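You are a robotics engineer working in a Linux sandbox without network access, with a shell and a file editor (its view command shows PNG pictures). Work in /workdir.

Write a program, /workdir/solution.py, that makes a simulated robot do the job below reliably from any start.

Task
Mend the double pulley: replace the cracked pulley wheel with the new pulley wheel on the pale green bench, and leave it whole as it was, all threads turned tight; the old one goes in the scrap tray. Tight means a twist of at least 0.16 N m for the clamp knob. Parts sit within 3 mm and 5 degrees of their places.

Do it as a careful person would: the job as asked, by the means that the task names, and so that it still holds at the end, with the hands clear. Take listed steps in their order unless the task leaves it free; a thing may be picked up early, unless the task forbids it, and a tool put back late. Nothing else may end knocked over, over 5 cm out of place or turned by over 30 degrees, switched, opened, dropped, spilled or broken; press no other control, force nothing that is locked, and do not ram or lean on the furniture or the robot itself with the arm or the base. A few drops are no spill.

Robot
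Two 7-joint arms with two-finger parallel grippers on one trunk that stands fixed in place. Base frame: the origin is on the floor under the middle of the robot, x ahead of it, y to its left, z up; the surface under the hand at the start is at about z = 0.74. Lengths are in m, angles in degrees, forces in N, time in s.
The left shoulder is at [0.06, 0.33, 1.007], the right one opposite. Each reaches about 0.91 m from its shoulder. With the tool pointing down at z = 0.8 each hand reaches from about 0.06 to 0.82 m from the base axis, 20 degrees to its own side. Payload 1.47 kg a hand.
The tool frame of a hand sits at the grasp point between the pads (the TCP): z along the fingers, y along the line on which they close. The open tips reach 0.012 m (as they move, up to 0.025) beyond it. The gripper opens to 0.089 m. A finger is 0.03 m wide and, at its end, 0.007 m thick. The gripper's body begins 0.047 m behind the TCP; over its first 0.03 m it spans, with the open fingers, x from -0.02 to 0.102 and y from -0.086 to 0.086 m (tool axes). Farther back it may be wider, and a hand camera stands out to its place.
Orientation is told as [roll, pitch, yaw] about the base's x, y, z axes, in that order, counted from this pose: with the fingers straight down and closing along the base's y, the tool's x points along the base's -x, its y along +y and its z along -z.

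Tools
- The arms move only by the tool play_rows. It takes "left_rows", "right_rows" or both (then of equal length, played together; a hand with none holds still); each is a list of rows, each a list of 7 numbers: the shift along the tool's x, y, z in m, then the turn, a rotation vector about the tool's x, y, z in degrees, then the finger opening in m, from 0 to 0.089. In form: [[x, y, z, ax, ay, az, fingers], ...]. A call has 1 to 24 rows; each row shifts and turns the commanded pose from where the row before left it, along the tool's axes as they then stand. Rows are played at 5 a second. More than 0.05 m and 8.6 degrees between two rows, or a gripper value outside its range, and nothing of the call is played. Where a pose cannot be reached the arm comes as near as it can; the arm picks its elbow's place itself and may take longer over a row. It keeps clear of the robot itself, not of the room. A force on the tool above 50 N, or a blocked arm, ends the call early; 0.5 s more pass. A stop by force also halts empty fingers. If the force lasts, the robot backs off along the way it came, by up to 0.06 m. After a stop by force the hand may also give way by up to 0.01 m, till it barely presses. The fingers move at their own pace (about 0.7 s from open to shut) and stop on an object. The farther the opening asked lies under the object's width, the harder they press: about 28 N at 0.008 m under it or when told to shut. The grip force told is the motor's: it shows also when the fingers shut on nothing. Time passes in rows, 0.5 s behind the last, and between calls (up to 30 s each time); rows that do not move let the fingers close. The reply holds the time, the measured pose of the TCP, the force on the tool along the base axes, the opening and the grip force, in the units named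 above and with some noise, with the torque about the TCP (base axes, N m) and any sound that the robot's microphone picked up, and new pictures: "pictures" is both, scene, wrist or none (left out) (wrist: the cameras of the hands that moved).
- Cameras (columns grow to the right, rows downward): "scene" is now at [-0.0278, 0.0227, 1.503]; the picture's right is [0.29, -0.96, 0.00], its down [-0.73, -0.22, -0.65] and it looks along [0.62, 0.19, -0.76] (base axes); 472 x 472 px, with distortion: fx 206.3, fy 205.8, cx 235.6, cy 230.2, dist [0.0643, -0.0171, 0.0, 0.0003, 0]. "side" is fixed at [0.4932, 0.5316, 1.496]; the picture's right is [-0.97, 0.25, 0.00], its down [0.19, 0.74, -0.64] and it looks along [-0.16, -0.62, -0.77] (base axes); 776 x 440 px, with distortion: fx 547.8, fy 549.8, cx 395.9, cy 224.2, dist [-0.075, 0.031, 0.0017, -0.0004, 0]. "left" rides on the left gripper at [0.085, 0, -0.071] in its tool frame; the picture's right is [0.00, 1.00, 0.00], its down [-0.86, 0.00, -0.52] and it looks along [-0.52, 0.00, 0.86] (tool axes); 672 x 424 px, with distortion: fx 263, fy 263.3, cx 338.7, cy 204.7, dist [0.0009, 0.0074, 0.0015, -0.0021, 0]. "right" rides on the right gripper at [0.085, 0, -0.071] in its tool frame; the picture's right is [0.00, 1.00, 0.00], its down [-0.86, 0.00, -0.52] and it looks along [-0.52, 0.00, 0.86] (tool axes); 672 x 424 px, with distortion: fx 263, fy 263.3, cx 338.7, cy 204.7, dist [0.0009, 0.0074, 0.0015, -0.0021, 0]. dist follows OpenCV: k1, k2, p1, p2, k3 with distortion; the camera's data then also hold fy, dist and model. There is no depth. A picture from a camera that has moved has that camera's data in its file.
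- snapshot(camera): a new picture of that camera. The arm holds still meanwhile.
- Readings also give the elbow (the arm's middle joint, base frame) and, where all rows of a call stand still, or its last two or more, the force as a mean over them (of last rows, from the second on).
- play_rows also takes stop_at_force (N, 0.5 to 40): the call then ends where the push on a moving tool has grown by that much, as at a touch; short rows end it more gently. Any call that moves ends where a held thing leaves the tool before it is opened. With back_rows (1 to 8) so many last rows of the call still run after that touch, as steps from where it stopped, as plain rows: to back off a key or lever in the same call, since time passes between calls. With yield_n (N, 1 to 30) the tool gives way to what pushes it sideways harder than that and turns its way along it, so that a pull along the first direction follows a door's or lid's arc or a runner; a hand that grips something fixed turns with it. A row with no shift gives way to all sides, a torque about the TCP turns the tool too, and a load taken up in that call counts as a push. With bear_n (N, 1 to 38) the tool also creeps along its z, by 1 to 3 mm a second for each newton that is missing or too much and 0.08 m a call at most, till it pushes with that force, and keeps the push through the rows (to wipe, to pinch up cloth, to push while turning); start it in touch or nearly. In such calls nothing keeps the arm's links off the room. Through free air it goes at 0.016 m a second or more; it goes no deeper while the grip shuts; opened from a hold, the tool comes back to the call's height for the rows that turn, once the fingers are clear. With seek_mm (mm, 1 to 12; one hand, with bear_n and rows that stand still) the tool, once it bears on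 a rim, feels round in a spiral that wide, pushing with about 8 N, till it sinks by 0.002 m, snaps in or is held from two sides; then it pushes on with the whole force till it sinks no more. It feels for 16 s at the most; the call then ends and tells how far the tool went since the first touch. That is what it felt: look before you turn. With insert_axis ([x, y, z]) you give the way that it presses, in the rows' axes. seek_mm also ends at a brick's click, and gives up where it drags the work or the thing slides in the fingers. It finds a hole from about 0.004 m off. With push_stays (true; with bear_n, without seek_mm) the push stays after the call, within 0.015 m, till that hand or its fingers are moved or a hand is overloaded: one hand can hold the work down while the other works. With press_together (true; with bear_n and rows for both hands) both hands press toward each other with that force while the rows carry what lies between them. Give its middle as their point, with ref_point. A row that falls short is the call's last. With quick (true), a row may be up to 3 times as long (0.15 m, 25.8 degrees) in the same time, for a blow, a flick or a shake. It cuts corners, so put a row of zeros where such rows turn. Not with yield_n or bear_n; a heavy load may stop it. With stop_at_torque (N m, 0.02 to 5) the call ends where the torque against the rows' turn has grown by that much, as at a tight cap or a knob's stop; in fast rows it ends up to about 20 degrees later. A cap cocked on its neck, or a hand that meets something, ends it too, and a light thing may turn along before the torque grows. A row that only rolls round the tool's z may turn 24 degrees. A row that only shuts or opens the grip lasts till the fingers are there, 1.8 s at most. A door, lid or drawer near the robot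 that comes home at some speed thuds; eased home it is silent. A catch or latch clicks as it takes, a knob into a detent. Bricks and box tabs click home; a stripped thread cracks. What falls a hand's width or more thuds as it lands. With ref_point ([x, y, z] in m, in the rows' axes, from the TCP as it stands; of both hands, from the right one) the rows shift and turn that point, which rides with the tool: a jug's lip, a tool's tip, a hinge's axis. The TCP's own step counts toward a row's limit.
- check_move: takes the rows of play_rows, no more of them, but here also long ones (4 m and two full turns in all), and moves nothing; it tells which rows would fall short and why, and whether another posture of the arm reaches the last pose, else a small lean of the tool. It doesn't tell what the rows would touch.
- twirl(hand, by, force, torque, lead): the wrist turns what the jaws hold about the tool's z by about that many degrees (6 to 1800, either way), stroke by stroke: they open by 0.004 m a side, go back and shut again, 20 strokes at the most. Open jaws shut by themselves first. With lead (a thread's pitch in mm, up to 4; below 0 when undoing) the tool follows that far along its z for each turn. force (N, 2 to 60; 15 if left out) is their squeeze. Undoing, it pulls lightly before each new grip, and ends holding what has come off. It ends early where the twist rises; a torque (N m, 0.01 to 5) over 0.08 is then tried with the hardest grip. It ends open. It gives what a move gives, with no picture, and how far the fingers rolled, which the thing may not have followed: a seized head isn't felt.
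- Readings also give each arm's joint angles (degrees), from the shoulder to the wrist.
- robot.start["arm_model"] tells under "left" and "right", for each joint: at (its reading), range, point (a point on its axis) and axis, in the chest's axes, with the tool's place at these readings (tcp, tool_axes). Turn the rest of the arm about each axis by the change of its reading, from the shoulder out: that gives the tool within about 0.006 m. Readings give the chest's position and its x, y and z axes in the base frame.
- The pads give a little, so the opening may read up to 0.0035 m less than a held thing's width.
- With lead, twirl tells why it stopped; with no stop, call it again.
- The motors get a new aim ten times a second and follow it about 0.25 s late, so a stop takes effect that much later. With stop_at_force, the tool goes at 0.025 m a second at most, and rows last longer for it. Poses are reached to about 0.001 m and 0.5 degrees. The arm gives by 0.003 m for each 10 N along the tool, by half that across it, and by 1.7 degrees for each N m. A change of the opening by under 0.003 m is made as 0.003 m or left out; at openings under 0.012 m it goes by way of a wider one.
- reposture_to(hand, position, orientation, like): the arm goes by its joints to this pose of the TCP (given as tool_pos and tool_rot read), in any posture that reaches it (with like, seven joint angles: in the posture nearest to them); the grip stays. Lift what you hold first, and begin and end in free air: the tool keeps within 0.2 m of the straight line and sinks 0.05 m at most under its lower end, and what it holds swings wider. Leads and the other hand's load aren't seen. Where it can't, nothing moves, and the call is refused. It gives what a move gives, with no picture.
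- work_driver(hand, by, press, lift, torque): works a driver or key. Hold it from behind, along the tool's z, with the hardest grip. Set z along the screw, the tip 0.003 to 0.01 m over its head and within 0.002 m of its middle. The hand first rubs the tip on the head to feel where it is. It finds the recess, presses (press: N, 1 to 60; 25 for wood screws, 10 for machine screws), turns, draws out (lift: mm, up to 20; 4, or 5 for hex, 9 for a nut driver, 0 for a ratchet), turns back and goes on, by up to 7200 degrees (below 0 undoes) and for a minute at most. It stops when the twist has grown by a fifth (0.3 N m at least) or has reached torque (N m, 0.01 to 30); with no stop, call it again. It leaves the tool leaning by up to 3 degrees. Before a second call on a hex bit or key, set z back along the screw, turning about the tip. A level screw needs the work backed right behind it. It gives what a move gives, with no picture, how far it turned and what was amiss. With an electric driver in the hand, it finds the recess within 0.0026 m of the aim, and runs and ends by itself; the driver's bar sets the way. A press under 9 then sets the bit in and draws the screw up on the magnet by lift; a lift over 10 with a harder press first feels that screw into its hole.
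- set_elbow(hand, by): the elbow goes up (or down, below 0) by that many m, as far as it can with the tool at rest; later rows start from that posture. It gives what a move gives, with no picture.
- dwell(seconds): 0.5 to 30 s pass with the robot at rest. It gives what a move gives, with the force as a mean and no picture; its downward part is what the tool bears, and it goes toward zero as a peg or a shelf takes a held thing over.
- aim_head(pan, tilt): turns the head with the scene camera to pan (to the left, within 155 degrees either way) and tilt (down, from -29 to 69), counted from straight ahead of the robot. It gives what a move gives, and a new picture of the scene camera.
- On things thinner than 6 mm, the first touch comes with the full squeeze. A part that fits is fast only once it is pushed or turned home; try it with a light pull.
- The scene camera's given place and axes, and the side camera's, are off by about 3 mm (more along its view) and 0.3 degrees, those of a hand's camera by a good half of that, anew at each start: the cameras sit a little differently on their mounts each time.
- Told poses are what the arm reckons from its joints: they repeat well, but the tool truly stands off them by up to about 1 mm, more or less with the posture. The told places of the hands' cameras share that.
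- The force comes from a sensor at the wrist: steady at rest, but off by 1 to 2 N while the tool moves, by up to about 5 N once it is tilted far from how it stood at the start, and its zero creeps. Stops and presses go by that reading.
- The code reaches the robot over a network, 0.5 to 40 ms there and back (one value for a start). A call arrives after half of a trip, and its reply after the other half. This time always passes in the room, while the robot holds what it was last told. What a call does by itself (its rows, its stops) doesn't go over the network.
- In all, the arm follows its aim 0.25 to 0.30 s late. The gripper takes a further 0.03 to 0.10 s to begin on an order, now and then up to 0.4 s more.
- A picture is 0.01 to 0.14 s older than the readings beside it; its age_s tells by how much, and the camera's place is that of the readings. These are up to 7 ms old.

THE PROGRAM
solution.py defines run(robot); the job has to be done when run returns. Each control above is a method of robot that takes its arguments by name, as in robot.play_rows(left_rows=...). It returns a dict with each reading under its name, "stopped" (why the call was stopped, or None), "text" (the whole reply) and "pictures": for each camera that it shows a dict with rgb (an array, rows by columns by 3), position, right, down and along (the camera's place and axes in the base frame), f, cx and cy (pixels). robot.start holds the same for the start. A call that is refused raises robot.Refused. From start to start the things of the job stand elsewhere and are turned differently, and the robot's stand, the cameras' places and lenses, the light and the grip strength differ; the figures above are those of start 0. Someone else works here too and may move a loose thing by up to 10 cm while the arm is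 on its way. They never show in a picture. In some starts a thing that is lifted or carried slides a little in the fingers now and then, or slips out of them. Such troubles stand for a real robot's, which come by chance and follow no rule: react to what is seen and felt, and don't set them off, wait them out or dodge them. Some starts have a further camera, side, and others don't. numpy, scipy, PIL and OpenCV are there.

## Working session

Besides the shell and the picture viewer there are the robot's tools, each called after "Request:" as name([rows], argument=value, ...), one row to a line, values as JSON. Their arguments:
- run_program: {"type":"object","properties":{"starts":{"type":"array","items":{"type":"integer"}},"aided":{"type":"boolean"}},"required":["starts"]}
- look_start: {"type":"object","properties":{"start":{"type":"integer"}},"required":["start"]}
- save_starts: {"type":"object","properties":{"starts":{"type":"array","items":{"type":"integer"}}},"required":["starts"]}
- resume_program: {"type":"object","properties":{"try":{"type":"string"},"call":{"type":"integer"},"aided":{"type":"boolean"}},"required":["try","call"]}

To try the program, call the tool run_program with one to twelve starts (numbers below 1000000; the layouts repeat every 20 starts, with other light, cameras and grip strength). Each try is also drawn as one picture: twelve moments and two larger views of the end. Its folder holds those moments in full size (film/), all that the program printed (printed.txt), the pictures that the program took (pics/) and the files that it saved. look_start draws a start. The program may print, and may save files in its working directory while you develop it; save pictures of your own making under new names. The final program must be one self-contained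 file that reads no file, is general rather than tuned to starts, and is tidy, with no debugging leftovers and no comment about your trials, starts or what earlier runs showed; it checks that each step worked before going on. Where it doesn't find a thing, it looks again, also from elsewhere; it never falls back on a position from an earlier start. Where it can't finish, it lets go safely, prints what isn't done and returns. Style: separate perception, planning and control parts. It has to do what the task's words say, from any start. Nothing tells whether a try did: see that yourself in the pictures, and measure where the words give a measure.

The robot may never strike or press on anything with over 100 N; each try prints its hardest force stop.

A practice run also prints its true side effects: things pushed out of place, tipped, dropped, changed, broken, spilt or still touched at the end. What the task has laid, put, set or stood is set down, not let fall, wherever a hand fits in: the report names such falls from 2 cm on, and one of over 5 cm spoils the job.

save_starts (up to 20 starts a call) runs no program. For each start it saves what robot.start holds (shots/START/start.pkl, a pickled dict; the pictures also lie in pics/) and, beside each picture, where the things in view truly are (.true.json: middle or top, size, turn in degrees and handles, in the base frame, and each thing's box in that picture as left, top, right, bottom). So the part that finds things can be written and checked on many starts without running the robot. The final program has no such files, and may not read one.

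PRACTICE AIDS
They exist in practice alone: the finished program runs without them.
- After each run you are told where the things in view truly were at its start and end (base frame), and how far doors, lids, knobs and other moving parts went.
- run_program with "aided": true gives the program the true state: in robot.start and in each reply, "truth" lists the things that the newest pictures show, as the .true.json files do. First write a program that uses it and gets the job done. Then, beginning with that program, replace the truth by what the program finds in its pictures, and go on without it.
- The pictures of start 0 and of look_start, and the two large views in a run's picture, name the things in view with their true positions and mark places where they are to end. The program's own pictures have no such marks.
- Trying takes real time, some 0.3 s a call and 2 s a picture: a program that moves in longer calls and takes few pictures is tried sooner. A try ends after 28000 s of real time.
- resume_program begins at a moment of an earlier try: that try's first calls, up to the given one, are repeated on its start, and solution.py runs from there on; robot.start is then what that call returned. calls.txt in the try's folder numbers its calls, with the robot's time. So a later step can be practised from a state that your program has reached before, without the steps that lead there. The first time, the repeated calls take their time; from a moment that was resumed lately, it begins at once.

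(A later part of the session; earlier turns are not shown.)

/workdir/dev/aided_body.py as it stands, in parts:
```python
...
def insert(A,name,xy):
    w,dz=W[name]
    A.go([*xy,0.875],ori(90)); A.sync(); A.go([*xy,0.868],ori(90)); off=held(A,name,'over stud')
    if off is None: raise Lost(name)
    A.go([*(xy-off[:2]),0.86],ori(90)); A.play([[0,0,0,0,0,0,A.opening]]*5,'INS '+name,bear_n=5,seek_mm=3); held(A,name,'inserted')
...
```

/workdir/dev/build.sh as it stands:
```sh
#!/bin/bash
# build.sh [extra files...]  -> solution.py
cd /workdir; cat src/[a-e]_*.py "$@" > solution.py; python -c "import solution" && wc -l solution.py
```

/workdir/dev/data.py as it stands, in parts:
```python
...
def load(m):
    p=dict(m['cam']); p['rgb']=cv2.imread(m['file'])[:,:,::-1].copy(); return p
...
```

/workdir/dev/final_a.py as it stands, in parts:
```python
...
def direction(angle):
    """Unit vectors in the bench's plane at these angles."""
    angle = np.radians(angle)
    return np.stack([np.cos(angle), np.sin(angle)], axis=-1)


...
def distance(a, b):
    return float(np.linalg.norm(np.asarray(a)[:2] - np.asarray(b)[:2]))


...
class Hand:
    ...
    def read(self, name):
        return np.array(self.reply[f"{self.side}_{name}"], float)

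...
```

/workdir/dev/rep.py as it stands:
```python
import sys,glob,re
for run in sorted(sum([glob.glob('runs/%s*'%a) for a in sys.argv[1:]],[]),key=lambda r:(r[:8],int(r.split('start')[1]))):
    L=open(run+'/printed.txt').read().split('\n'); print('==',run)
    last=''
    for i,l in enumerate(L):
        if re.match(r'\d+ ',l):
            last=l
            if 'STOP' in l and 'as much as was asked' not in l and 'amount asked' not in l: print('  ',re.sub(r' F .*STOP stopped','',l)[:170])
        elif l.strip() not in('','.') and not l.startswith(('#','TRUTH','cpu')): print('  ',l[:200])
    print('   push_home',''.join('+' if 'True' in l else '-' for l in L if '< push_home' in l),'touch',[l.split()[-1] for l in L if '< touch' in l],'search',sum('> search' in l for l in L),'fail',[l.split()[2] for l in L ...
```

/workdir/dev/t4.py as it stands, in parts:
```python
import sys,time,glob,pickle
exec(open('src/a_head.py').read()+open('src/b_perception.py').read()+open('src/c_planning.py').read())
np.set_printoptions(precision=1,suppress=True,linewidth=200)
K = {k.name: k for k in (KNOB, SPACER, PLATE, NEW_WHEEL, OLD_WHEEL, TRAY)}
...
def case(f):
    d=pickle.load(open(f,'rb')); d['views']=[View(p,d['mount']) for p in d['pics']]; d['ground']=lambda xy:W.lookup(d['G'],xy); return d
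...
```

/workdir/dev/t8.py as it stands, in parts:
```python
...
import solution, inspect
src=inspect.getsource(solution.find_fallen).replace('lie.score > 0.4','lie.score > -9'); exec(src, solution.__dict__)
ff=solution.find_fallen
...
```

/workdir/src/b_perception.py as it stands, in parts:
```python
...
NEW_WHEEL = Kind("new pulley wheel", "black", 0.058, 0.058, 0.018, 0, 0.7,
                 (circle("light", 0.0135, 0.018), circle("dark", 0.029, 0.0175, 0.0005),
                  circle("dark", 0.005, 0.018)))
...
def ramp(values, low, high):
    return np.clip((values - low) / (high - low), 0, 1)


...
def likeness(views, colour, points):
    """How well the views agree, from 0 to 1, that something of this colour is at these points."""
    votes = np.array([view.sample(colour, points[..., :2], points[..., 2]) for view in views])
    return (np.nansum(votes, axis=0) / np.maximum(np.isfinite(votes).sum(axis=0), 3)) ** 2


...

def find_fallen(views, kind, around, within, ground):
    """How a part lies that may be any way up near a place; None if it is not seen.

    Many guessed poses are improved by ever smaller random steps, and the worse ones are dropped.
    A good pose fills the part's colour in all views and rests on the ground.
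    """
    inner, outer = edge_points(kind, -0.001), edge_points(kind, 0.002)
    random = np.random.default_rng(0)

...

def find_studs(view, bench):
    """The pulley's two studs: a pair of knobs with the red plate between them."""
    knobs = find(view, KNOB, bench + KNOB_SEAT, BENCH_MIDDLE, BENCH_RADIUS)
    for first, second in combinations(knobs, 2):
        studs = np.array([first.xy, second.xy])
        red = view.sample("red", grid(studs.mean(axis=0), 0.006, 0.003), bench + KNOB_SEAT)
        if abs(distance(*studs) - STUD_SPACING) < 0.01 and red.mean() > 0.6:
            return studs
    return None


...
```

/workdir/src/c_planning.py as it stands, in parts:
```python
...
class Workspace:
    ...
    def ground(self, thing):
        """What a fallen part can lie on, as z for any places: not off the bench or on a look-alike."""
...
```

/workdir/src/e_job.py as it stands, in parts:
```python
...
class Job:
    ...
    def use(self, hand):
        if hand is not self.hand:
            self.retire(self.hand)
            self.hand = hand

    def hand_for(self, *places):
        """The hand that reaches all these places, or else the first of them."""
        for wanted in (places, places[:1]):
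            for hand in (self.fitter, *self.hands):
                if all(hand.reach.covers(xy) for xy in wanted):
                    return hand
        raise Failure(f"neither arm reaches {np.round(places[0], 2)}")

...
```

Request:
run_program(starts=[74,62], aided=true)

```text
start 74: the program ran to its end; ended at 912 s after 571 calls; force stops 0; side effects: none; picture: runs/029_start74/film.png
truly, at the start (base frame, m): cover plate middle [0.47, 0.08, 0.802], turned -90.0 degrees; pulley wheel middle [0.47, 0.12, 0.779], turned -90.0 degrees; pulley wheel middle [0.361, 0.267, 0.749], turned 62.0 degrees; clamp knob middle [0.47, 0.12, 0.817], turned -90.0 degrees; clamp knob middle [0.47, 0.04, 0.817], turned -90.0 degrees; cracked pulley wheel middle [0.47, 0.04, 0.779], turned -90.0 degrees; scrap tray top [0.338, -0.115, 0.744], turned -81.0 degrees; scrap tray middle [0.338, -0.115, 0.755], turned -81.0 degrees; ribbed roller middle [0.43, -0.275, 0.768], turned -90.0 degrees; smooth roller middle [0.508, -0.275, 0.768], turned -90.0 degrees; ribbed roller middle [0.352, -0.275, 0.768], turned -90.0 degrees; leaflet middle [0.658, 0.033, 0.873], turned -93.0 degrees; knobbly roller middle [0.43, -0.345, 0.768], turned -90.0 degrees; ribbed roller middle [0.508, -0.345, 0.768], turned -90.0 degrees; knobbly roller middle [0.352, -0.345, 0.768], turned -90.0 degrees; knobbly roller middle [0.43, -0.415, 0.768], turned -90.0 degrees
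truly, at the end (base frame, m): cover plate middle [0.47, 0.08, 0.802], turned -90.0 degrees; pulley wheel middle [0.47, 0.12, 0.779], turned -90.0 degrees; pulley wheel middle [0.47, 0.04, 0.779], turned 42.0 degrees; clamp knob middle [0.47, 0.12, 0.817], turned 98.0 degrees; clamp knob middle [0.47, 0.04, 0.817], turned 100.0 degrees; cracked pulley wheel middle [0.337, -0.114, 0.753], turned -82.0 degrees; scrap tray top [0.338, -0.115, 0.744], turned -81.0 degrees; ribbed roller middle [0.352, -0.415, 0.768], turned -90.0 degrees; knobbly roller middle [0.352, -0.345, 0.768], turned -90.0 degrees; knobbly roller middle [0.43, -0.415, 0.768], turned -90.0 degrees; knobbly roller middle [0.43, -0.345, 0.768], turned -90.0 degrees; ribbed roller middle [0.352, -0.275, 0.768], turned -90.0 degrees; ribbed roller middle [0.43, -0.275, 0.768], turned -90.0 degrees; knobbly roller middle [0.508, -0.415, 0.768], turned -90.0 degrees; ribbed roller middle [0.508, -0.345, 0.768], turned -90.0 degrees; keeper rail middle [0.322, -0.58, 0.747], turned -88.0 degrees
                                                                                                                                                                                                                                                                                                                                                                                                                                                                                                                                                                                                                                                                                                                                                                                                                                                                                                                                                                                                                                                                                                                                                                                                                                                                                                                                                                          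                                                                                                                                                                                                                                                                                                                                                                                                                                                                                                                                                                                                                                                                                                                                                                                                                                                                                                                                                                                                                                                                                                                                                                                                                        .

start 62: the program ran to its end; ended at 967 s after 617 calls; force stops 0; side effects: none; picture: runs/029_start62/film.png
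truly, at the start (base frame, m): cover plate middle [0.57, 0.08, 0.802], turned -90.0 degrees; pulley wheel middle [0.57, 0.12, 0.779], turned -90.0 degrees; pulley wheel middle [0.727, 0.301, 0.749], turned 54.0 degrees; clamp knob middle [0.57, 0.12, 0.817], turned -90.0 degrees; clamp knob middle [0.57, 0.04, 0.817], turned -90.0 degrees; cracked pulley wheel middle [0.57, 0.04, 0.779], turned -90.0 degrees; scrap tray top [0.515, -0.141, 0.744], turned -68.0 degrees; ribbed roller middle [0.452, -0.275, 0.768], turned -90.0 degrees; scrap tray middle [0.515, -0.141, 0.755], turned -68.0 degrees; ribbed roller middle [0.53, -0.275, 0.768], turned -90.0 degrees; knobbly roller middle [0.452, -0.345, 0.768], turned -90.0 degrees; smooth roller middle [0.608, -0.275, 0.768], turned -90.0 degrees; knobbly roller middle [0.53, -0.345, 0.768], turned -90.0 degrees; ribbed roller middle [0.608, -0.345, 0.768], turned -90.0 degrees; ribbed roller middle [0.452, -0.415, 0.768], turned -90.0 degrees; knobbly roller middle [0.53, -0.415, 0.768], turned -90.0 degrees
truly, at the end (base frame, m): cover plate middle [0.57, 0.08, 0.802], turned -90.0 degrees; pulley wheel middle [0.57, 0.12, 0.779], turned -90.0 degrees; pulley wheel middle [0.57, 0.04, 0.779], turned -115.0 degrees; clamp knob middle [0.57, 0.12, 0.817], turned 160.0 degrees; clamp knob middle [0.57, 0.04, 0.817], turned 39.0 degrees; cracked pulley wheel middle [0.515, -0.142, 0.753], turned -69.0 degrees; scrap tray top [0.515, -0.141, 0.744], turned -68.0 degrees; ribbed roller middle [0.452, -0.415, 0.768], turned -90.0 degrees; knobbly roller middle [0.452, -0.345, 0.768], turned -90.0 degrees; ribbed roller middle [0.452, -0.275, 0.768], turned -90.0 degrees; keeper rail middle [0.37, -0.58, 0.747],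 turned -92.0 degrees; knobbly roller middle [0.53, -0.415, 0.768], turned -90.0 degrees; knobbly roller middle [0.53, -0.345, 0.768], turned -90.0 degrees; keeper rail middle [0.422, -0.58, 0.747], turned -88.0 degrees; ribbed roller middle [0.53, -0.275, 0.768], turned -90.0 degrees; knobbly roller middle [0.608, -0.415, 0.768], turned -90.0 degrees
truly, parts that move: light switch rocker turns from -7 (shut) to 7 (open) degrees: 7 at the start, 7 to 7 on the way, 7 at the end
                                                                                                                                                                                                                                                                                                                                                                                                                                                                                                                                                                                                                                                                                                                                                                                                                                                                                                                                                                                                                                                                                                                                                                                                                                                                                                                                                                                                                                                                                                                                                                                                                                                                                                                                                                                                                                                                                                                                                                                        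                                                                                                                                                                                                                                                                                                                                                                                                                                                                                                                                                                                                          .
```

```bash
cd /workdir && python dev/rep.py 029; for r in runs/029*; do echo $r; grep -E 'SHALLOW|< sag|< set_down|slipped|< close_on False|> unwind|< put_on_stud' $r/printed.txt | sed 's/^# *//' | tr '\n' ';' | fold -w 240; echo; done
```

```text
== runs/029_start62
   SHALLOW cover plate 0.0045
   SHALLOW brass spacer 0.006
   SHALLOW cracked pulley wheel 0.0135
   SHALLOW new pulley wheel 0.0135
   SHALLOW new pulley wheel 0
   SHALLOW brass spacer 0.006
   SHALLOW brass spacer 0
   SHALLOW cover plate 0.0045
   SHALLOW clamp knob 0.012
   SHALLOW clamp knob 0
   A clamp knob bears 0.22 N m, 0.2 mm from its seat.
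   SHALLOW clamp knob 0.003
   SHALLOW clamp knob 0
   A clamp knob bears 0.24 N m, 0.2 mm from its seat.
   The pulley is mended.
   push_home +++++ touch ['-0.0001', '-0.0005', '0.0002', '0.0002'] search 0 fail ['put_on_stud', 'put_on_stud', 'put_on_stud', 'put_on_stud'] sag [14.0, 14.0, 14.5, 1.0, 7.0, 1.0, 0.0, 12.5, 13.0, 0.0, 4.5, 1.0] tight ['0.22', '0.23']
== runs/029_start74
   SHALLOW cover plate 0.0045
   SHALLOW brass spacer 0.006
   SHALLOW cracked pulley wheel 0.0135
   SHALLOW new pulley wheel 0.0135
   SHALLOW new pulley wheel 0
   SHALLOW brass spacer 0.006
   SHALLOW brass spacer 0
   SHALLOW cover plate 0.0045
   SHALLOW clamp knob 0.012
   SHALLOW clamp knob 0
   A clamp knob bears 0.22 N m, 0.2 mm from its seat.
   SHALLOW clamp knob 0.003
   A clamp knob bears 0.23 N m, 0.3 mm from its seat.
   The pulley is mended.
   push_home +++++ touch ['-0.0001', '-0.0007', '0.0002', '0.0003'] search 0 fail ['put_on_stud', 'put_on_stud', 'put_on_stud'] sag [14.5, 13.5, 14.0, 0.5, 5.0, 0.5, 0.0, 12.0, 13.0, 0.5, 2.5] tight ['0.22', '0.23']
runs/029_start62
> unwind (.) ;< set_down True;< set_down True;SHALLOW cover plate 0.0045;< set_down True;SHALLOW brass spacer 0.006;< set_down True;SHALLOW cracked pulley wheel 0.0135;< sag 0.0140;< set_down True;SHALLOW new pulley wheel 0.0135;< sag 0.014
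0;< sag 0.0145;< set_down True;< put_on_stud False;SHALLOW new pulley wheel 0;< sag 0.0010;< put_on_stud True;SHALLOW brass spacer 0.006;< sag 0.0070;< set_down True;< put_on_stud False;SHALLOW brass spacer 0;< sag 0.0010;< put_on_stud True
;SHALLOW cover plate 0.0045;< sag 0.0000;< put_on_stud True;SHALLOW clamp knob 0.012;< sag 0.0125;< sag 0.0130;< set_down True;< put_on_stud False;SHALLOW clamp knob 0;< sag 0.0000;< put_on_stud True;SHALLOW clamp knob 0.003;< sag 0.0045;< 
set_down True;< put_on_stud False;SHALLOW clamp knob 0;< sag 0.0010;< put_on_stud True;
runs/029_start74
> unwind (.) ;< set_down True;< set_down True;SHALLOW cover plate 0.0045;< set_down True;SHALLOW brass spacer 0.006;< set_down True;SHALLOW cracked pulley wheel 0.0135;< sag 0.0145;< set_down True;SHALLOW new pulley wheel 0.0135;< sag 0.013
5;< sag 0.0140;< set_down True;< put_on_stud False;SHALLOW new pulley wheel 0;< sag 0.0005;< put_on_stud True;SHALLOW brass spacer 0.006;< sag 0.0050;< set_down True;< put_on_stud False;SHALLOW brass spacer 0;< sag 0.0005;< put_on_stud True
;SHALLOW cover plate 0.0045;< sag 0.0000;< put_on_stud True;SHALLOW clamp knob 0.012;< sag 0.0120;< sag 0.0130;< set_down True;< put_on_stud False;SHALLOW clamp knob 0;< sag 0.0005;< put_on_stud True;SHALLOW clamp knob 0.003;< sag 0.0025;< 
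put_on_stud True;
```

```bash
cd /workdir && dev/build.sh dev/trace.py dev/x2.py dev/x4.py
```

```text
1520 solution.py
```

Request:
run_program(starts=[56,57,58,59,31,53], aided=true)

```text
start 56: the program ran to its end; ended at 760 s after 426 calls; force stops 0; side effects: none; picture: runs/030_start56/film.png
truly, at the start (base frame, m): cover plate middle [0.57, 0.03, 0.802], turned -90.0 degrees; pulley wheel middle [0.57, 0.07, 0.779], turned -90.0 degrees; pulley wheel middle [0.491, 0.203, 0.749], turned 174.0 degrees; clamp knob middle [0.57, 0.07, 0.817], turned -90.0 degrees; clamp knob middle [0.57, -0.01, 0.817], turned -90.0 degrees; cracked pulley wheel middle [0.57, -0.01, 0.779], turned -90.0 degrees; scrap tray top [0.52, -0.197, 0.744], turned -76.0 degrees; scrap tray middle [0.52, -0.197, 0.755], turned -76.0 degrees; ribbed roller middle [0.452, -0.325, 0.768], turned -90.0 degrees; ribbed roller middle [0.53, -0.325, 0.768], turned -90.0 degrees; knobbly roller middle [0.452, -0.395, 0.768], turned -90.0 degrees; smooth roller middle [0.608, -0.325, 0.768], turned -90.0 degrees; knobbly roller middle [0.53, -0.395, 0.768], turned -90.0 degrees; ribbed roller middle [0.608, -0.395, 0.768], turned -90.0 degrees; ribbed roller middle [0.452, -0.465, 0.768], turned -90.0 degrees; knobbly roller middle [0.53, -0.465, 0.768], turned -90.0 degrees
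truly, at the end (base frame, m): cover plate middle [0.41, 0.021, 0.744], turned -90.0 degrees; pulley wheel middle [0.57, 0.07, 0.779], turned -90.0 degrees; brass spacer middle [0.57, 0.07, 0.793], turned -90.0 degrees; pulley wheel middle [0.441, 0.208, 0.749], turned 167.0 degrees; brass spacer middle [0.573, 0.197, 0.745], turned -110.0 degrees; clamp knob middle [0.433, 0.134, 0.75], turned 90.0 degrees; clamp knob middle [0.469, -0.069, 0.75], turned 30.0 degrees; cracked pulley wheel middle [0.521, -0.2, 0.753], turned -76.0 degrees; scrap tray top [0.52, -0.197, 0.744], turned -76.0 degrees; knobbly roller middle [0.452, -0.395, 0.768], turned -90.0 degrees; ribbed roller middle [0.452, -0.465, 0.768], turned -90.0 degrees; ribbed roller middle [0.452, -0.325, 0.768], turned -90.0 degrees; knobbly roller middle [0.53, -0.395, 0.768], turned -90.0 degrees; knobbly roller middle [0.53, -0.465, 0.768], turned -90.0 degrees; ribbed roller middle [0.53, -0.325, 0.768], turned -90.0 degrees; keeper rail middle [0.37, -0.63, 0.747], turned -92.0 degrees
truly, parts that move: light switch rocker turns from -7 (shut) to 7 (open) degrees: 7 at the start, 7 to 7 on the way, 7 at the end; door lever turns from 0 (shut) to 40 (open) degrees: -0 at the start, -0 to -0 on the way, -0 at the end
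                                                                                                                                                                                                                                                                                                                                                                                                                                                                                                                                                                                                                                                                                                                                                                                                                                                                                                                                                                                                                                                                                                                                                                                                                                                                                                                                                                                                                                                                                                                                                                                                                                                                                                                                                                                                                                                                                                                                                                                                                                                                                                                                                                                                                                                                                                                                                                                                                                                                                                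                                                                                                  .

start 57: the program ran to its end; ended at 887 s after 529 calls; force stops 0; side effects: none; picture: runs/030_start57/film.png
truly, at the start (base frame, m): cover plate middle [0.47, 0.08, 0.802], turned -90.0 degrees; pulley wheel middle [0.47, 0.12, 0.779], turned -90.0 degrees; pulley wheel middle [0.481, 0.262, 0.749], turned 55.0 degrees; clamp knob middle [0.47, 0.12, 0.817], turned -90.0 degrees; clamp knob middle [0.47, 0.04, 0.817], turned -90.0 degrees; cracked pulley wheel middle [0.47, 0.04, 0.779], turned -90.0 degrees; scrap tray top [0.346, 0.192, 0.744], turned 22.0 degrees; scrap tray middle [0.346, 0.192, 0.755], turned 22.0 degrees; ribbed roller middle [0.352, -0.275, 0.768], turned -90.0 degrees; ribbed roller middle [0.43, -0.275, 0.768], turned -90.0 degrees; smooth roller middle [0.508, -0.275, 0.768], turned -90.0 degrees; leaflet middle [0.673, -0.012, 0.873], turned -84.0 degrees; knobbly roller middle [0.352, -0.345, 0.768], turned -90.0 degrees; knobbly roller middle [0.43, -0.345, 0.768], turned -90.0 degrees; ribbed roller middle [0.508, -0.345, 0.768], turned -90.0 degrees
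truly, at the end (base frame, m): cover plate middle [0.47, 0.08, 0.802], turned -90.0 degrees; pulley wheel middle [0.47, 0.12, 0.779], turned -90.0 degrees; pulley wheel middle [0.47, 0.04, 0.779], turned 55.0 degrees; clamp knob middle [0.47, 0.12, 0.817], turned 101.0 degrees; clamp knob middle [0.47, 0.04, 0.817], turned 39.0 degrees; cracked pulley wheel middle [0.347, 0.193, 0.753], turned -159.0 degrees; scrap tray top [0.346, 0.192, 0.744], turned 22.0 degrees; ribbed roller middle [0.352, -0.415, 0.768], turned -90.0 degrees; knobbly roller middle [0.352, -0.345, 0.768], turned -90.0 degrees; knobbly roller middle [0.43, -0.415, 0.768], turned -90.0 degrees; scrap tray middle [0.346, 0.192, 0.755], turned 22.0 degrees; knobbly roller middle [0.43, -0.345, 0.768], turned -90.0 degrees; ribbed roller middle [0.352, -0.275, 0.768], turned -90.0 degrees; ribbed roller middle [0.43, -0.275, 0.768], turned -90.0 degrees; knobbly roller middle [0.508, -0.415, 0.768], turned -90.0 degrees; ribbed roller middle [0.508, -0.345, 0.768], turned -90.0 degrees
truly, parts that move: light switch rocker turns from -7 (shut) to 7 (open) degrees: 7 at the start, 7 to 7 on the way, 7 at the end
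                                                                                                                                                                                                                                                                                                                                                                                                                                                                                                                                                                                                                                                                                                                                                                                                                                                                                                                                                                                                                                                                                                                                                                                                                                                                                                                                                                                                                                                                                                                                                                                                                                                                                                                                                                                                                                                                                                                                                                                                                                                                                                                                                                                                                                                                                                                                                                                                                                                                                                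                                                                                                  .

start 58: the program ran to its end; ended at 674 s after 380 calls; force stops 0; side effects: none; picture: runs/030_start58/film.png
truly, at the start (base frame, m): cover plate middle [0.47, 0.08, 0.802], turned -90.0 degrees; pulley wheel middle [0.47, 0.12, 0.779], turned -90.0 degrees; pulley wheel middle [0.475, 0.262, 0.749], turned 130.0 degrees; clamp knob middle [0.47, 0.12, 0.817], turned -90.0 degrees; clamp knob middle [0.47, 0.04, 0.817], turned -90.0 degrees; cracked pulley wheel middle [0.47, 0.04, 0.779], turned -90.0 degrees; scrap tray top [0.349, -0.113, 0.744], turned -81.0 degrees; ribbed roller middle [0.43, -0.275, 0.768], turned -90.0 degrees; smooth roller middle [0.508, -0.275, 0.768], turned -90.0 degrees; scrap tray middle [0.349, -0.113, 0.755], turned -81.0 degrees; ribbed roller middle [0.352, -0.275, 0.768], turned -90.0 degrees; knobbly roller middle [0.43, -0.345, 0.768], turned -90.0 degrees; ribbed roller middle [0.508, -0.345, 0.768], turned -90.0 degrees; knobbly roller middle [0.352, -0.345, 0.768], turned -90.0 degrees; knobbly roller middle [0.43, -0.415, 0.768], turned -90.0 degrees; knobbly roller middle [0.508, -0.415, 0.768], turned -90.0 degrees
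truly, at the end (base frame, m): cover plate middle [0.365, 0.062, 0.744], turned -90.0 degrees; pulley wheel middle [0.47, 0.12, 0.779], turned -91.0 degrees; brass spacer middle [0.47, 0.12, 0.793], turned -91.0 degrees; pulley wheel middle [0.555, 0.15, 0.749], turned -176.0 degrees; brass spacer middle [0.54, -0.082, 0.745], turned 13.0 degrees; clamp knob middle [0.472, -0.094, 0.75], turned 90.0 degrees; clamp knob middle [0.367, 0.181, 0.75], turned 90.0 degrees; cracked pulley wheel middle [0.348, -0.114, 0.753], turned -81.0 degrees; scrap tray top [0.349, -0.114, 0.744], turned -81.0 degrees; ribbed roller middle [0.352, -0.415, 0.768], turned -90.0 degrees; knobbly roller middle [0.352, -0.345, 0.768], turned -90.0 degrees; knobbly roller middle [0.43, -0.415, 0.768], turned -90.0 degrees; knobbly roller middle [0.43, -0.345, 0.768], turned -90.0 degrees; ribbed roller middle [0.352, -0.275, 0.768], turned -90.0 degrees; ribbed roller middle [0.43, -0.275, 0.768], turned -90.0 degrees; knobbly roller middle [0.508, -0.415, 0.768], turned -90.0 degrees
truly, parts that move: light switch rocker turns from -7 (shut) to 7 (open) degrees: 7 at the start, 7 to 7 on the way, 7 at the end; door lever turns from 0 (shut) to 40 (open) degrees: -0 at the start, -0 to -0 on the way, -0 at the end
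                                                                                                                                                                                                                                                                                                                                                                                                                                                                                                                                                                                                                                                                                                                                                                                                                                                                                                                                                                                                                                                                                                                                                                                                                                                                                                                                                                                                                                                                                                                                                                                                                                                                                                                                                                                                                                                                                                                                                                                                                                                                                                                                                                                                                                                                                                                                                                                                                                                                                                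                                                                                                  .

start 59: the program ran to its end; ended at 1734 s after 933 calls; force stops 0; side effects: none; picture: runs/030_start59/film.png
truly, at the start (base frame, m): cover plate middle [0.47, 0.13, 0.802], turned -90.0 degrees; pulley wheel middle [0.47, 0.17, 0.779], turned -90.0 degrees; pulley wheel middle [0.365, 0.176, 0.749], turned -121.0 degrees; clamp knob middle [0.47, 0.17, 0.817], turned -90.0 degrees; clamp knob middle [0.47, 0.09, 0.817], turned -90.0 degrees; cracked pulley wheel middle [0.47, 0.09, 0.779], turned -90.0 degrees; scrap tray top [0.317, -0.062, 0.744], turned -93.0 degrees; ribbed roller middle [0.43, -0.225, 0.768], turned -90.0 degrees; smooth roller middle [0.508, -0.225, 0.768], turned -90.0 degrees; ribbed roller middle [0.352, -0.225, 0.768], turned -90.0 degrees; leaflet middle [0.664, 0.027, 0.873], turned -89.0 degrees; scrap tray middle [0.317, -0.062, 0.755], turned -93.0 degrees; knobbly roller middle [0.43, -0.295, 0.768], turned -90.0 degrees; ribbed roller middle [0.508, -0.295, 0.768], turned -90.0 degrees; knobbly roller middle [0.352, -0.295, 0.768], turned -90.0 degrees; knobbly roller middle [0.43, -0.365, 0.768], turned -90.0 degrees
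truly, at the end (base frame, m): cover plate middle [0.47, 0.13, 0.802], turned -90.0 degrees; pulley wheel middle [0.47, 0.171, 0.779], turned -90.0 degrees; pulley wheel middle [0.47, 0.09, 0.779], turned -91.0 degrees; clamp knob middle [0.47, 0.17, 0.817], turned 101.0 degrees; clamp knob middle [0.47, 0.09, 0.817], turned 101.0 degrees; cracked pulley wheel middle [0.317, -0.061, 0.753], turned -95.0 degrees; scrap tray top [0.317, -0.062, 0.744], turned -93.0 degrees; ribbed roller middle [0.352, -0.365, 0.768], turned -90.0 degrees; knobbly roller middle [0.43, -0.365, 0.768], turned -90.0 degrees; knobbly roller middle [0.352, -0.295, 0.768], turned -90.0 degrees; keeper rail middle [0.322, -0.53, 0.747], turned -88.0 degrees; knobbly roller middle [0.43, -0.295, 0.768], turned -90.0 degrees; keeper rail middle [0.27, -0.53, 0.747], turned -92.0 degrees; roller frame middle [0.465, -0.53, 0.766], turned -90.0 degrees; knobbly roller middle [0.508, -0.365, 0.768], turned -90.0 degrees; ribbed roller middle [0.352, -0.225, 0.768], turned -90.0 degrees
                                                                                                                                                                                                                                                                                                                                                                                                                                                                                                                                                                                                                                                                                                                                                                                                                                                                                                                                                                                                                                                                                                                                                                                                                                                                                                                                                                            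                                                                                                                                                                                                                                                                                                                                                                                                                                                                                                                                                                                                                                                                                                                                                                                                                                                                                                                                                                                                                                                                                                                                                                                                                      .

start 31: the program ran to its end; ended at 908 s after 546 calls; force stops 0; side effects: none; picture: runs/030_start31/film.png
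truly, at the start (base frame, m): cover plate middle [0.52, -0.02, 0.802], turned -90.0 degrees; pulley wheel middle [0.52, 0.02, 0.779], turned -90.0 degrees; pulley wheel middle [0.359, -0.071, 0.749], turned -177.0 degrees; clamp knob middle [0.52, 0.02, 0.817], turned -90.0 degrees; clamp knob middle [0.52, -0.06, 0.817], turned -90.0 degrees; cracked pulley wheel middle [0.52, -0.06, 0.779], turned -90.0 degrees; scrap tray top [0.426, -0.248, 0.744], turned -87.0 degrees; ribbed roller middle [0.402, -0.375, 0.768], turned -90.0 degrees; ribbed roller middle [0.48, -0.375, 0.768], turned -90.0 degrees; scrap tray middle [0.426, -0.248, 0.755], turned -87.0 degrees; smooth roller middle [0.558, -0.375, 0.768], turned -90.0 degrees; knobbly roller middle [0.402, -0.445, 0.768], turned -90.0 degrees; knobbly roller middle [0.48, -0.445, 0.768], turned -90.0 degrees; ribbed roller middle [0.558, -0.445, 0.768], turned -90.0 degrees; ribbed roller middle [0.402, -0.515, 0.768], turned -90.0 degrees; knobbly roller middle [0.48, -0.515, 0.768], turned -90.0 degrees
truly, at the end (base frame, m): cover plate middle [0.521, -0.02, 0.802], turned -90.0 degrees; pulley wheel middle [0.52, 0.02, 0.779], turned -90.0 degrees; pulley wheel middle [0.52, -0.06, 0.779], turned -177.0 degrees; clamp knob middle [0.52, 0.02, 0.817], turned 97.0 degrees; clamp knob middle [0.52, -0.06, 0.817], turned 41.0 degrees; cracked pulley wheel middle [0.426, -0.248, 0.753], turned -81.0 degrees; scrap tray top [0.427, -0.248, 0.744], turned -87.0 degrees; knobbly roller middle [0.402, -0.445, 0.768], turned -90.0 degrees; ribbed roller middle [0.402, -0.375, 0.768], turned -90.0 degrees; ribbed roller middle [0.402, -0.515, 0.768], turned -90.0 degrees; knobbly roller middle [0.48, -0.445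, 0.768], turned -90.0 degrees; ribbed roller middle [0.48, -0.375, 0.768], turned -90.0 degrees; knobbly roller middle [0.48, -0.515, 0.768], turned -90.0 degrees; scrap tray middle [0.427, -0.248, 0.755], turned -87.0 degrees; ribbed roller middle [0.558, -0.445, 0.768], turned -90.0 degrees; smooth roller middle [0.558, -0.375, 0.768], turned -90.0 degrees
                                                                                                                                                                                                                                                                                                                                                                                                                                                                                                                                                                                                                                                                                                                                                                                                                                                                                                                                                                                                                                                                                                                                                                                                                                                                                                                                                                                                                                                                                                                                                                                                                                                                                                                                                                                                                                                                                                                                                                                                                                                                                                                      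                                                                                                                                                                                                                                                                                                                                                                                                                                                                            .

start 53: the program ran to its end; ended at 1319 s after 732 calls; force stops 0; side effects: none; picture: runs/030_start53/film.png
truly, at the start (base frame, m): cover plate middle [0.52, 0.03, 0.802], turned -90.0 degrees; pulley wheel middle [0.52, 0.07, 0.779], turned -90.0 degrees; pulley wheel middle [0.449, 0.224, 0.749], turned 82.0 degrees; clamp knob middle [0.52, 0.07, 0.817], turned -90.0 degrees; clamp knob middle [0.52, -0.01, 0.817], turned -90.0 degrees; cracked pulley wheel middle [0.52, -0.01, 0.779], turned -90.0 degrees; scrap tray top [0.391, -0.097, 0.744], turned -77.0 degrees; scrap tray middle [0.391, -0.097, 0.755], turned -77.0 degrees; ribbed roller middle [0.402, -0.325, 0.768], turned -90.0 degrees; ribbed roller middle [0.48, -0.325, 0.768], turned -90.0 degrees; smooth roller middle [0.558, -0.325, 0.768], turned -90.0 degrees; knobbly roller middle [0.402, -0.395, 0.768], turned -90.0 degrees; knobbly roller middle [0.48, -0.395, 0.768], turned -90.0 degrees; leaflet middle [0.725, -0.03, 0.873], turned -86.0 degrees
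truly, at the end (base frame, m): cover plate middle [0.52, 0.03, 0.802], turned -90.0 degrees; pulley wheel middle [0.52, 0.07, 0.779], turned -90.0 degrees; pulley wheel middle [0.52, -0.01, 0.779], turned 82.0 degrees; clamp knob middle [0.52, 0.07, 0.817], turned 101.0 degrees; clamp knob middle [0.52, -0.01, 0.817], turned 40.0 degrees; cracked pulley wheel middle [0.391, -0.095, 0.753], turned -71.0 degrees; scrap tray top [0.391, -0.097, 0.744], turned -77.0 degrees; knobbly roller middle [0.402, -0.395, 0.768], turned -90.0 degrees; ribbed roller middle [0.402, -0.465, 0.768], turned -90.0 degrees; ribbed roller middle [0.402, -0.325, 0.768], turned -90.0 degrees; knobbly roller middle [0.48, -0.395, 0.768], turned -90.0 degrees; knobbly roller middle [0.48, -0.465, 0.768], turned -90.0 degrees; ribbed roller middle [0.48, -0.325, 0.768], turned -90.0 degrees; ribbed roller middle [0.558, -0.395, 0.768], turned -90.0 degrees; knobbly roller middle [0.558, -0.465, 0.768], turned -90.0 degrees; keeper rail middle [0.32, -0.63, 0.747], turned -92.0 degrees
truly, parts that move: light switch rocker turns from -7 (shut) to 7 (open) degrees: 7 at the start, 7 to 7 on the way, 7 at the end
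                                                                                                                                                                                                                                                                                                                                                                                                                                                                                                                                                                                                                                                                                                                                                                                                                                                                                                                                                                                                                                                                                                                                                                                                                                                                                                                                                                                                                                                                                                                                                                                                                                                                                                                                                                                                                                                                                                                                                                                                                                                                                                                                                                                                                                                                                                                                                                                                                                                                                                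                                                                                                  .
```

```bash
cd /workdir; for r in runs/030_*; do echo "== $r"; grep -E '^(FORCED|Stopped|The (pulley|hand)|Traceback)' $r/printed.txt | cut -c1-110; done; for s in 56 58; do echo "=== $s"; awk '/FORCED new/{p=1} p' runs/030_start$s/printed.txt | grep -E 'FORCED|find_fallen|inspect|relay|drag|Stopped|best_grab|take_loose' | cut -c1-150 | tail -n 14; done
```

```text
== runs/030_start31
FORCED cracked pulley wheel [0.5194, -0.0608, 0.8825]
FORCED cracked pulley wheel [0.5196, -0.0606, 0.8828]
The pulley is mended.
== runs/030_start53
FORCED cracked pulley wheel [0.52, -0.0092, 0.8266]
FORCED brass spacer [0.5199, -0.01, 0.8678]
FORCED brass spacer [0.5191, -0.1422, 0.8192]
FORCED brass spacer [0.5194, -0.0105, 0.868]
FORCED brass spacer [0.542, -0.1363, 0.868]
The pulley is mended.
== runs/030_start56
FORCED new pulley wheel [0.4363, 0.2487, 0.8315]
FORCED new pulley wheel [0.4372, 0.2482, 0.8317]
FORCED new pulley wheel [0.4373, 0.2471, 0.8316]
FORCED new pulley wheel [0.4379, 0.2473, 0.8427]
FORCED new pulley wheel [0.4369, 0.2447, 0.8312]
FORCED new pulley wheel [0.437, 0.1553, 0.8663]
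Stopped: the new pulley wheel is not to be seen. Not done: fit the new wheel; put back the spacer and the plat
== runs/030_start57
FORCED brass spacer [0.47, 0.0399, 0.8684]
The pulley is mended.
== runs/030_start58
FORCED brass spacer [0.4697, 0.0395, 0.8587]
FORCED brass spacer [0.4701, 0.0395, 0.8497]
FORCED brass spacer [0.5405, -0.082, 0.8684]
FORCED brass spacer [0.5404, -0.0818, 0.7816]
FORCED new pulley wheel [0.471, 0.0944, 0.8652]
Stopped: the new pulley wheel is not to be seen. Not done: fit the new wheel; put back the spacer and the plat
== runs/030_start59
FORCED brass spacer [0.4696, 0.1694, 0.8688]
FORCED brass spacer [0.4677, 0.2982, 0.7922]
FORCED brass spacer [0.4724, 0.2976, 0.7862]
FORCED brass spacer [0.4743, 0.304, 0.8577]
FORCED brass spacer [0.4626, 0.3013, 0.786]
FORCED brass spacer [0.4657, 0.2969, 0.7859]
FORCED brass spacer [0.4675, 0.2982, 0.7849]
FORCED cracked pulley wheel [0.4704, 0.0903, 0.8352]
FORCED new pulley wheel [0.3536, 0.1542, 0.8321]
FORCED brass spacer [0.4678, 0.298, 0.8242]
FORCED cover plate [0.4431, 0.1253, 0.8687]
The pulley is mended.
=== 56
FORCED new pulley wheel [0.4369, 0.2447, 0.8312]
#    > inspect (.,<new pulley wheel [0.4369 0.2447] y0 f0.0000 >) 
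#     > find_fallen ((.,.,.,.),new pulley wheel,[0.4369 0.2447],0.1500,.) 
#     < find_fallen [LIE [0.4379 0.2453 0.7473] y-101 tilt0 to31 s0.69]
#    < inspect [LIE [0.4379 0.2453 0.7473] y-101 tilt0 to31 s0.69]
#    > take_loose (.,<new pulley wheel [0.4379 0.2453] y-101 f0.0000 >) 
#    < take_loose True
FORCED new pulley wheel [0.437, 0.1553, 0.8663]
#    > inspect (.,<new pulley wheel [0.437  0.1553] y0 f0.0000 >) 
#     > find_fallen ((.,.,.,.),new pulley wheel,[0.437  0.1553],0.1500,.) 
#     < find_fallen [LIE [0.3123 0.0077 0.7668] y167 tilt47 to-178 s0.64]
#     > find_fallen ((.,.,.,.),new pulley wheel,[0.3123 0.0077],0.1500,.) 
#     > find_fallen ((.,.,.,.,.,.,.,.),new pulley wheel,[0.5  0.05],0.5000,.) 
Stopped: the new pulley wheel is not to be seen. Not done: fit the new wheel; put back the spacer and the plate; screw both knobs tight.
=== 58
FORCED new pulley wheel [0.471, 0.0944, 0.8652]
#    > inspect (.,<new pulley wheel [0.471  0.0944] y0 f0.0000 >) 
#     > find_fallen ((.,.,.,.),new pulley wheel,[0.471  0.0944],0.1500,.) 
#     > find_fallen ((.,.,.,.,.,.,.,.),new pulley wheel,[0.5  0.05],0.5000,.) 
Stopped: the new pulley wheel is not to be seen. Not done: fit the new wheel; put back the spacer and the plate; screw both knobs tight.
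```

```bash
cd /workdir && python - <<'E'
import sys; sys.path.insert(0,'dev'); from ed import F
F('b').rep('''    least_score = 0.5 if kind.colour == "black" else 0.36  # The fingers and shadows are black too.
    return lie if lie.score > least_score else None
''','''    return lie if lie.score > 0.36 else None
''')
F('b').rep('''    A good pose fills the part's colour in all views and rests on the ground.
''','''    A good pose fills the part's colour in all views and rests on the ground. The black wheel
    is told from the fingers and from shadows by the light hub on one of its faces.
''')
F('b').rep('''    random = np.random.default_rng(0)
''','''    hubs = [np.insert(0.009 * direction(np.arange(0, 360, 45)), 2, side * kind.height / 2, axis=1)
            for side in (-1, 1)]
    random = np.random.default_rng(0)
''')
F('b').rep('''        return (fill - ramp(gaps''','''        if kind is NEW_WHEEL:
            dark = [likeness(views, kind.colour, centres[:, None] + hub @ axes).mean(axis=1) for hub in hubs]
            fill -= np.min(dark, axis=0)[:, None] / 2
        return (fill - ramp(gaps''')
E
dev/build.sh; cat > dev/t7.py <<'E'
import sys; sys.path.insert(0,'dev')
import t4
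from t4 import *
import re
src=open('src/b_perception.py').read(); src=src[src.index('def find_fallen'):src.index('def find_studs')]
exec(src.replace('lie.score > 0.36','lie.score > -9'), t4.__dict__); ff=t4.find_fallen
for f in sorted(glob.glob('runs/024*/case*.pkl')+glob.glob('runs/03*/case*.pkl')):
    if pickle.load(open(f,'rb'))['kind']!='new pulley wheel': continue
    d=case(f); k=K[d['kind']]
    lie=ff(d['views'],k,d['around'],d['within'],d['ground'])
    T=[t['centre'] for t in d['truth'] if 'centre' in t and t['name'][:5]=='pulle' and t['centre'][2]<.775]
    if lie is None: print(f[5:-4],None,T); continue
    g=lambda xy: np.where(np.linalg.norm(xy-lie.centre[:2],axis=-1)<k.length/2+.03,1.1,d['ground'](xy))
    l2=ff(d['views'],k,d['around'],d['within'],g)
    print(f[5:-4],len(d['views']),(lie.centre*1e3).round(),round(lie.tilt),round(lie.score,2),'| next',(l2.centre*1e3).round(),round(l2.score,2),T)
E
python dev/t7.py
```

```text
1403 solution.py
024_start50/case06 4 [548. 305. 747.] 0 0.59 | next [389. 370. 771.] 0.29 [[0.547, 0.305, 0.749]]
024_start54/case03 4 [361. 263. 747.] 0 0.67 | next [218. 174. 766.] 0.35 [[0.361, 0.264, 0.749]]
024_start54/case04 4 [336. 257. 747.] 0 0.59 | next [223. 120. 770.] 0.36 [[0.337, 0.258, 0.749]]
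024_start54/case05 4 [337. 259. 747.] 0 0.72 | next [223. 111. 773.] 0.36 [[0.337, 0.26, 0.749]]
024_start54/case06 4 [332. 256. 747.] 0 0.7 | next [221. 115. 773.] 0.34 [[0.332, 0.257, 0.749]]
024_start54/case07 4 [332. 257. 747.] 0 0.75 | next [223. 105. 774.] 0.41 [[0.333, 0.258, 0.749]]
024_start55/case05 4 [344. 281. 748.] 0 0.61 | next [279. 104. 769.] 0.31 [[0.344, 0.281, 0.749]]
030_start56/case01 4 [437. 249. 747.] 0 0.7 | next [308. 124. 788.] 0.47 [[0.438, 0.249, 0.749]]
030_start56/case02 4 [438. 247. 748.] 1 0.69 | next [304. 148. 777.] 0.42 [[0.437, 0.248, 0.749]]
030_start56/case03 4 [438. 247. 748.] 1 0.7 | next [308. 189. 789.] 0.43 [[0.438, 0.247, 0.749]]
030_start56/case04 4 [438. 245. 747.] 0 0.7 | next [308. 126. 788.] 0.46 [[0.438, 0.245, 0.749]]
030_start56/case05 4 [438. 245. 747.] 0 0.69 | next [308. 126. 789.] 0.47 [[0.438, 0.246, 0.749]]
030_start56/case06 4 [441. 208. 747.] 0 0.6 | next [313.   7. 766.] 0.46 [[0.441, 0.208, 0.749]]
030_start56/case07 4 [458. 174. 765.] 41 0.33 | next [299. -99. 799.] 0.24 [[0.441, 0.208, 0.749]]
030_start56/case08 8 [443. 207. 753.] 13 0.42 | next [367. 282. 768.] 0.29 [[0.441, 0.208, 0.749]]
030_start58/case06 4 [555. 149. 748.] 1 0.5 | next [442. 158. 823.] 0.17 [[0.555, 0.15, 0.749]]
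030_start58/case07 8 [555. 150. 751.] 9 0.45 | next [326. 328. 772.] 0.3 [[0.555, 0.15, 0.749]]
030_start59/case14 4 [355. 156. 748.] 0 0.66 | next [224.  65. 770.] 0.38 [[0.354, 0.156, 0.749]]
```

```bash
cd /workdir && python - <<'E'
import sys; sys.path.insert(0,'dev'); from ed import F
F('b').rep('ramp(gaps.min(axis=1), 0.003, 0.03)','ramp(abs(gaps).min(axis=1), 0.003, 0.03)')
F('e').rep('''        for _ in range(3):
            self.use(self.hand_for(thing.xy))''','''        for _ in range(5):
            self.use(self.hand_for(thing.xy))''')
E
dev/build.sh; python dev/t7.py | cut -c1-85 & (timeout 560 python dev/t4.py 01 020 021 024 030 > /tmp/t4.txt; wait); wait; cut -c1-1200 /tmp/t4.txt
```

```text
1403 solution.py
024_start50/case06 4 [547. 305. 747.] 0 0.59 | next [389. 370. 771.] 0.29 [[0.547, 0.
024_start54/case03 4 [361. 263. 747.] 0 0.67 | next [223. 122. 770.] 0.35 [[0.361, 0.
024_start54/case04 4 [336. 257. 747.] 0 0.59 | next [219. 171. 766.] 0.36 [[0.337, 0.
024_start54/case05 4 [337. 259. 747.] 0 0.72 | next [223.  94. 766.] 0.29 [[0.337, 0.
024_start54/case06 4 [332. 256. 747.] 0 0.7 | next [225. 320. 763.] 0.28 [[0.332, 0.2
024_start54/case07 4 [332. 257. 747.] 0 0.75 | next [223. 117. 773.] 0.38 [[0.333, 0.
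024_start55/case05 4 [344. 281. 748.] 0 0.61 | next [267. 107. 767.] 0.31 [[0.344, 0.
030_start56/case01 4 [437. 249. 747.] 0 0.7 | next [303. 124. 774.] 0.39 [[0.438, 0.2
030_start56/case02 4 [437. 248. 747.] 1 0.69 | next [302. 132. 771.] 0.36 [[0.437, 0.
030_start56/case03 4 [438. 247. 747.] 0 0.7 | next [308. 195. 786.] 0.42 [[0.438, 0.2
030_start56/case04 4 [438. 245. 747.] 0 0.7 | next [312.  93. 763.] 0.39 [[0.438, 0.2
030_start56/case05 4 [438. 245. 747.] 0 0.69 | next [303. 126. 774.] 0.38 [[0.438, 0.
030_start56/case06 4 [441. 208. 747.] 0 0.6 | next [313.   9. 766.] 0.46 [[0.441, 0.2
030_start56/case07 4 [451. 173. 764.] 42 0.36 | next [295.   7. 768.] 0.22 [[0.441, 0
030_start56/case08 8 [443. 207. 753.] 13 0.42 | next [346. 282. 768.] 0.27 [[0.441, 0
030_start58/case06 4 [555. 149. 747.] 0 0.5 | next [478. 175. 811.] 0.16 [[0.555, 0.1
030_start58/case07 8 [556. 150. 751.] 8 0.45 | next [326. 328. 772.] 0.3 [[0.555, 0.1
030_start59/case14 4 [354. 156. 748.] 0 0.65 | next [223.   8. 766.] 0.37 [[0.354, 0.
```

```bash
cd /workdir && ls runs/*/case*.pkl | cut -d/ -f2 | cut -c1-3 | uniq -c | tr '\n' ' '; echo; export OMP_NUM_THREADS=1 OPENBLAS_NUM_THREADS=1; (timeout 540 python -u dev/t4.py 020 021 030 > /tmp/t4a.txt 2>&1 & timeout 540 python -u dev/t4.py 018 019 024 > /tmp/t4b.txt 2>&1; wait); cut -c1-700 /tmp/t4a.txt /tmp/t4b.txt
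```

```text
     27 018      58 019      18 020      15 021      30 022      41 023      28 024      49 030 
020_start41/case02 clamp knob [ 1.7 -2.7  8.4] tilt 144/0 s0.40 [0.436, 0.233, 0.75]
020_start41/case03 clamp knob [-1.6 -0.1  7.5] tilt 160/0 s0.57 [0.436, 0.233, 0.75]
020_start41/case12 clamp knob no truth [394.4  92.5 750.1] 176 0.79
020_start41/case15 clamp knob no truth [465.6   4.1 750.3] 179 0.80
020_start41/case16 clamp knob no truth [506.9   8.9 750.7] 178 0.75
020_start41/case17 clamp knob no truth [508.1  49.4 750.7] 175 0.74
020_start41/case18 clamp knob no truth [509.3  86.3 750.8] 176 0.71
021_start41/case05 clamp knob no truth [459.1 117.7 750.3] 174 0.79
030_start53/case03 brass spacer [-0.3  0.6 -0.2] tilt 12/0 s0.65 [0.477, -0.117, 0.745]
030_start56/case07 new pulley wheel None [([0.57, 0.07, 0.779], 0), ([0.441, 0.208, 0.749], 0)]
030_start56/case08 new pulley wheel [ 1.9 -1.4  4.1] tilt 13/0 s0.42 [0.441, 0.208, 0.749]
030_start57/case01 brass spacer [ 0.   0.6 -0.4] tilt 10/0 s0.63 [0.403, -0.029, 0.745]
82 good 0:78 0:77 0:77 0:76 0:76 0:75 0:77 180:71 180:80 180:80 180:80 180:78 180:79 90:81 0:77 56:80 0:77 90:80 0:77 180:79 180:79 56:79 0:77 90:82 0:77 0:61 0:61 0:59 0:59 0:62 0:66 90:69 90:76 0:86 0:88 0:71 90:67 0:66 0:70 0:69 0:70 0:70 0:69 0:60 0:75 0:53 0:54 0:77 0:79 0:76 0:50 0:45 90:52 90:76 90:74 0:74 0:73 0:72 0:73 90:65 0:71 0:73 0:72 0:74 0:58 0:65 90:69 0:73 0:63 0:69 s each 4.46081419398145
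018_start40/case03 cover plate no truth [256.   30.1 743.4] 1 0.75
018_start40/case16 cover plate no truth [356.8  70.7 743.7] 1 0.69
018_start40/case17 cover plate no truth [356.9  70.7 744. ] 1 0.76
018_start40/case18 cover plate no truth [256.1  30.1 743.5] 1 0.77
019_start41/case05 cover plate [ 28.5 -13.8  16.8] tilt 32/0 s0.45 [0.359, 0.131, 0.744]
019_start41/case08 cover plate [ 0.5 -0.4 -3.9] tilt 14/0 s0.64 [0.57, 0.131, 0.802]
019_start42/case03 cover plate [21.8 11.3 10.7] tilt 34/0 s0.38 [0.357, 0.12, 0.744]
019_start42/case07 cover plate [ 5.4 16.3  9. ] tilt 30/0 s0.47 [0.383, 0.076, 0.744]
019_start42/case09 cover plate no truth [439.2  64.9 743. ] 1 0.72
019_start42/case10 cover plate no truth [439.9  64.6 742.7] 0 0.70
019_start43/case12 cover plate no truth [377.7  55.8 743.7] 1 0.69
019_start44/case08 cover plate no truth [358.3 121.8 744.5] 6 0.57
019_start44/case09 cover plate no truth [358.8 119.9 743.1] 0 0.74
019_start45/case09 cover plate [-0.4  1.1 -4.4] tilt 11/0 s0.70 [0.47, 0.079, 0.802]
019_start45/case10 cover plate [-0.5  4.1 -0.5] tilt 6/0 s0.57 [0.342, 0.079, 0.744]
113 good 0:71 0:78 90:55 90:53 0:73 0:66 0:79 0:78 0:76 0:75 0:71 0:78 0:80 0:77 0:63 0:60 0:65 0:65 0:59 0:59 0:64 0:63 0:60 0:82 0:74 0:55 0:72 0:76 0:75 0:74 0:70 0:65 0:61 0:66 0:72 0:68 0:72 0:56 0:72 0:67 0:70 0:71 0:64 0:66 0:68 0:67 0:68 0:65 0:62 19:70 0:58 0:76 0:50 0:65 0:74 0:75 0:69 0:55 0:70 0:60 0:72 0:67 0:71 0:60 0:58 0:64 0:64 0:62 0:65 0:68 0:42 0:77 0:79 0:59 0:60 0:59 0:78 0:79 180:77 180:79 56:79 56:79 0:77 0:55 0:57 0:67 0:59 0:72 0:70 0:75 0:59 0:63 0:77 0:61 0:62 0:61 0:60 0:61 s each 3.018670295192077
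```

```bash
cd /workdir && cat > dev/t9.py <<'E'
import sys; sys.path.insert(0,'dev')
import t4
from t4 import *
new=find_fallen
src=open('dev/final_a.py').read(); exec(src[src.index('def find_fallen'):src.index('def find_studs')], t4.__dict__); old=t4.find_fallen
for c in '020_start41/case02 020_start41/case03 019_start41/case05 019_start41/case08 019_start42/case03 019_start42/case07 019_start45/case09 019_start45/case10'.split():
    d=case(f'runs/{c}.pkl'); k=K[d['kind']]
    L=[f(d['views'],k,d['around'],d['within'],d['ground']) for f in (old,new)]
    print(c,'from look point %.0f mm'%(1e3*distance(L[1].centre,d['around'])),[(l.centre*1e3,round(l.tilt),round(float(l.score),2)) if l else None for l in L], 'ground', d['ground'](L[1].edges[:,:2]).max().round(3))
E
python dev/t9.py; dev/build.sh dev/trace.py dev/x2.py dev/x4.py
```

```text
020_start41/case02 from look point 157 mm [(array([437.5, 230.1, 758.2]), 143, 0.4), (array([437.7, 230.3, 758.4]), 144, 0.4)] ground 0.76
020_start41/case03 from look point 4 mm [(array([434.4, 232.9, 757.6]), 159, 0.57), (array([434.4, 232.9, 757.5]), 160, 0.57)] ground 0.76
019_start41/case05 from look point 173 mm [(array([381.4, 120.1, 758.8]), 32, 0.49), (array([387.5, 117.2, 760.8]), 32, 0.45)] ground 0.739
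019_start41/case08 from look point 3 mm [(array([570.7, 130.5, 798.2]), 14, 0.64), (array([570.5, 130.6, 798.1]), 14, 0.64)] ground 0.787
019_start42/case03 from look point 189 mm [(array([379.9, 136.5, 752.2]), 33, 0.39), (array([378.8, 131.3, 754.7]), 34, 0.38)] ground 0.74
019_start42/case07 from look point 174 mm [(array([384.7,  79.1, 744.7]), 8, 0.53), (array([388.4,  92.3, 753. ]), 30, 0.47)] ground 0.74
019_start45/case09 from look point 2 mm [(array([469.8,  80.1, 797.6]), 12, 0.7), (array([469.6,  80.1, 797.6]), 11, 0.7)] ground 0.787
019_start45/case10 from look point 116 mm [(array([341.5,  81.9, 743.8]), 7, 0.57), (array([341.5,  83.1, 743.5]), 6, 0.57)] ground 0.739
1525 solution.py
```

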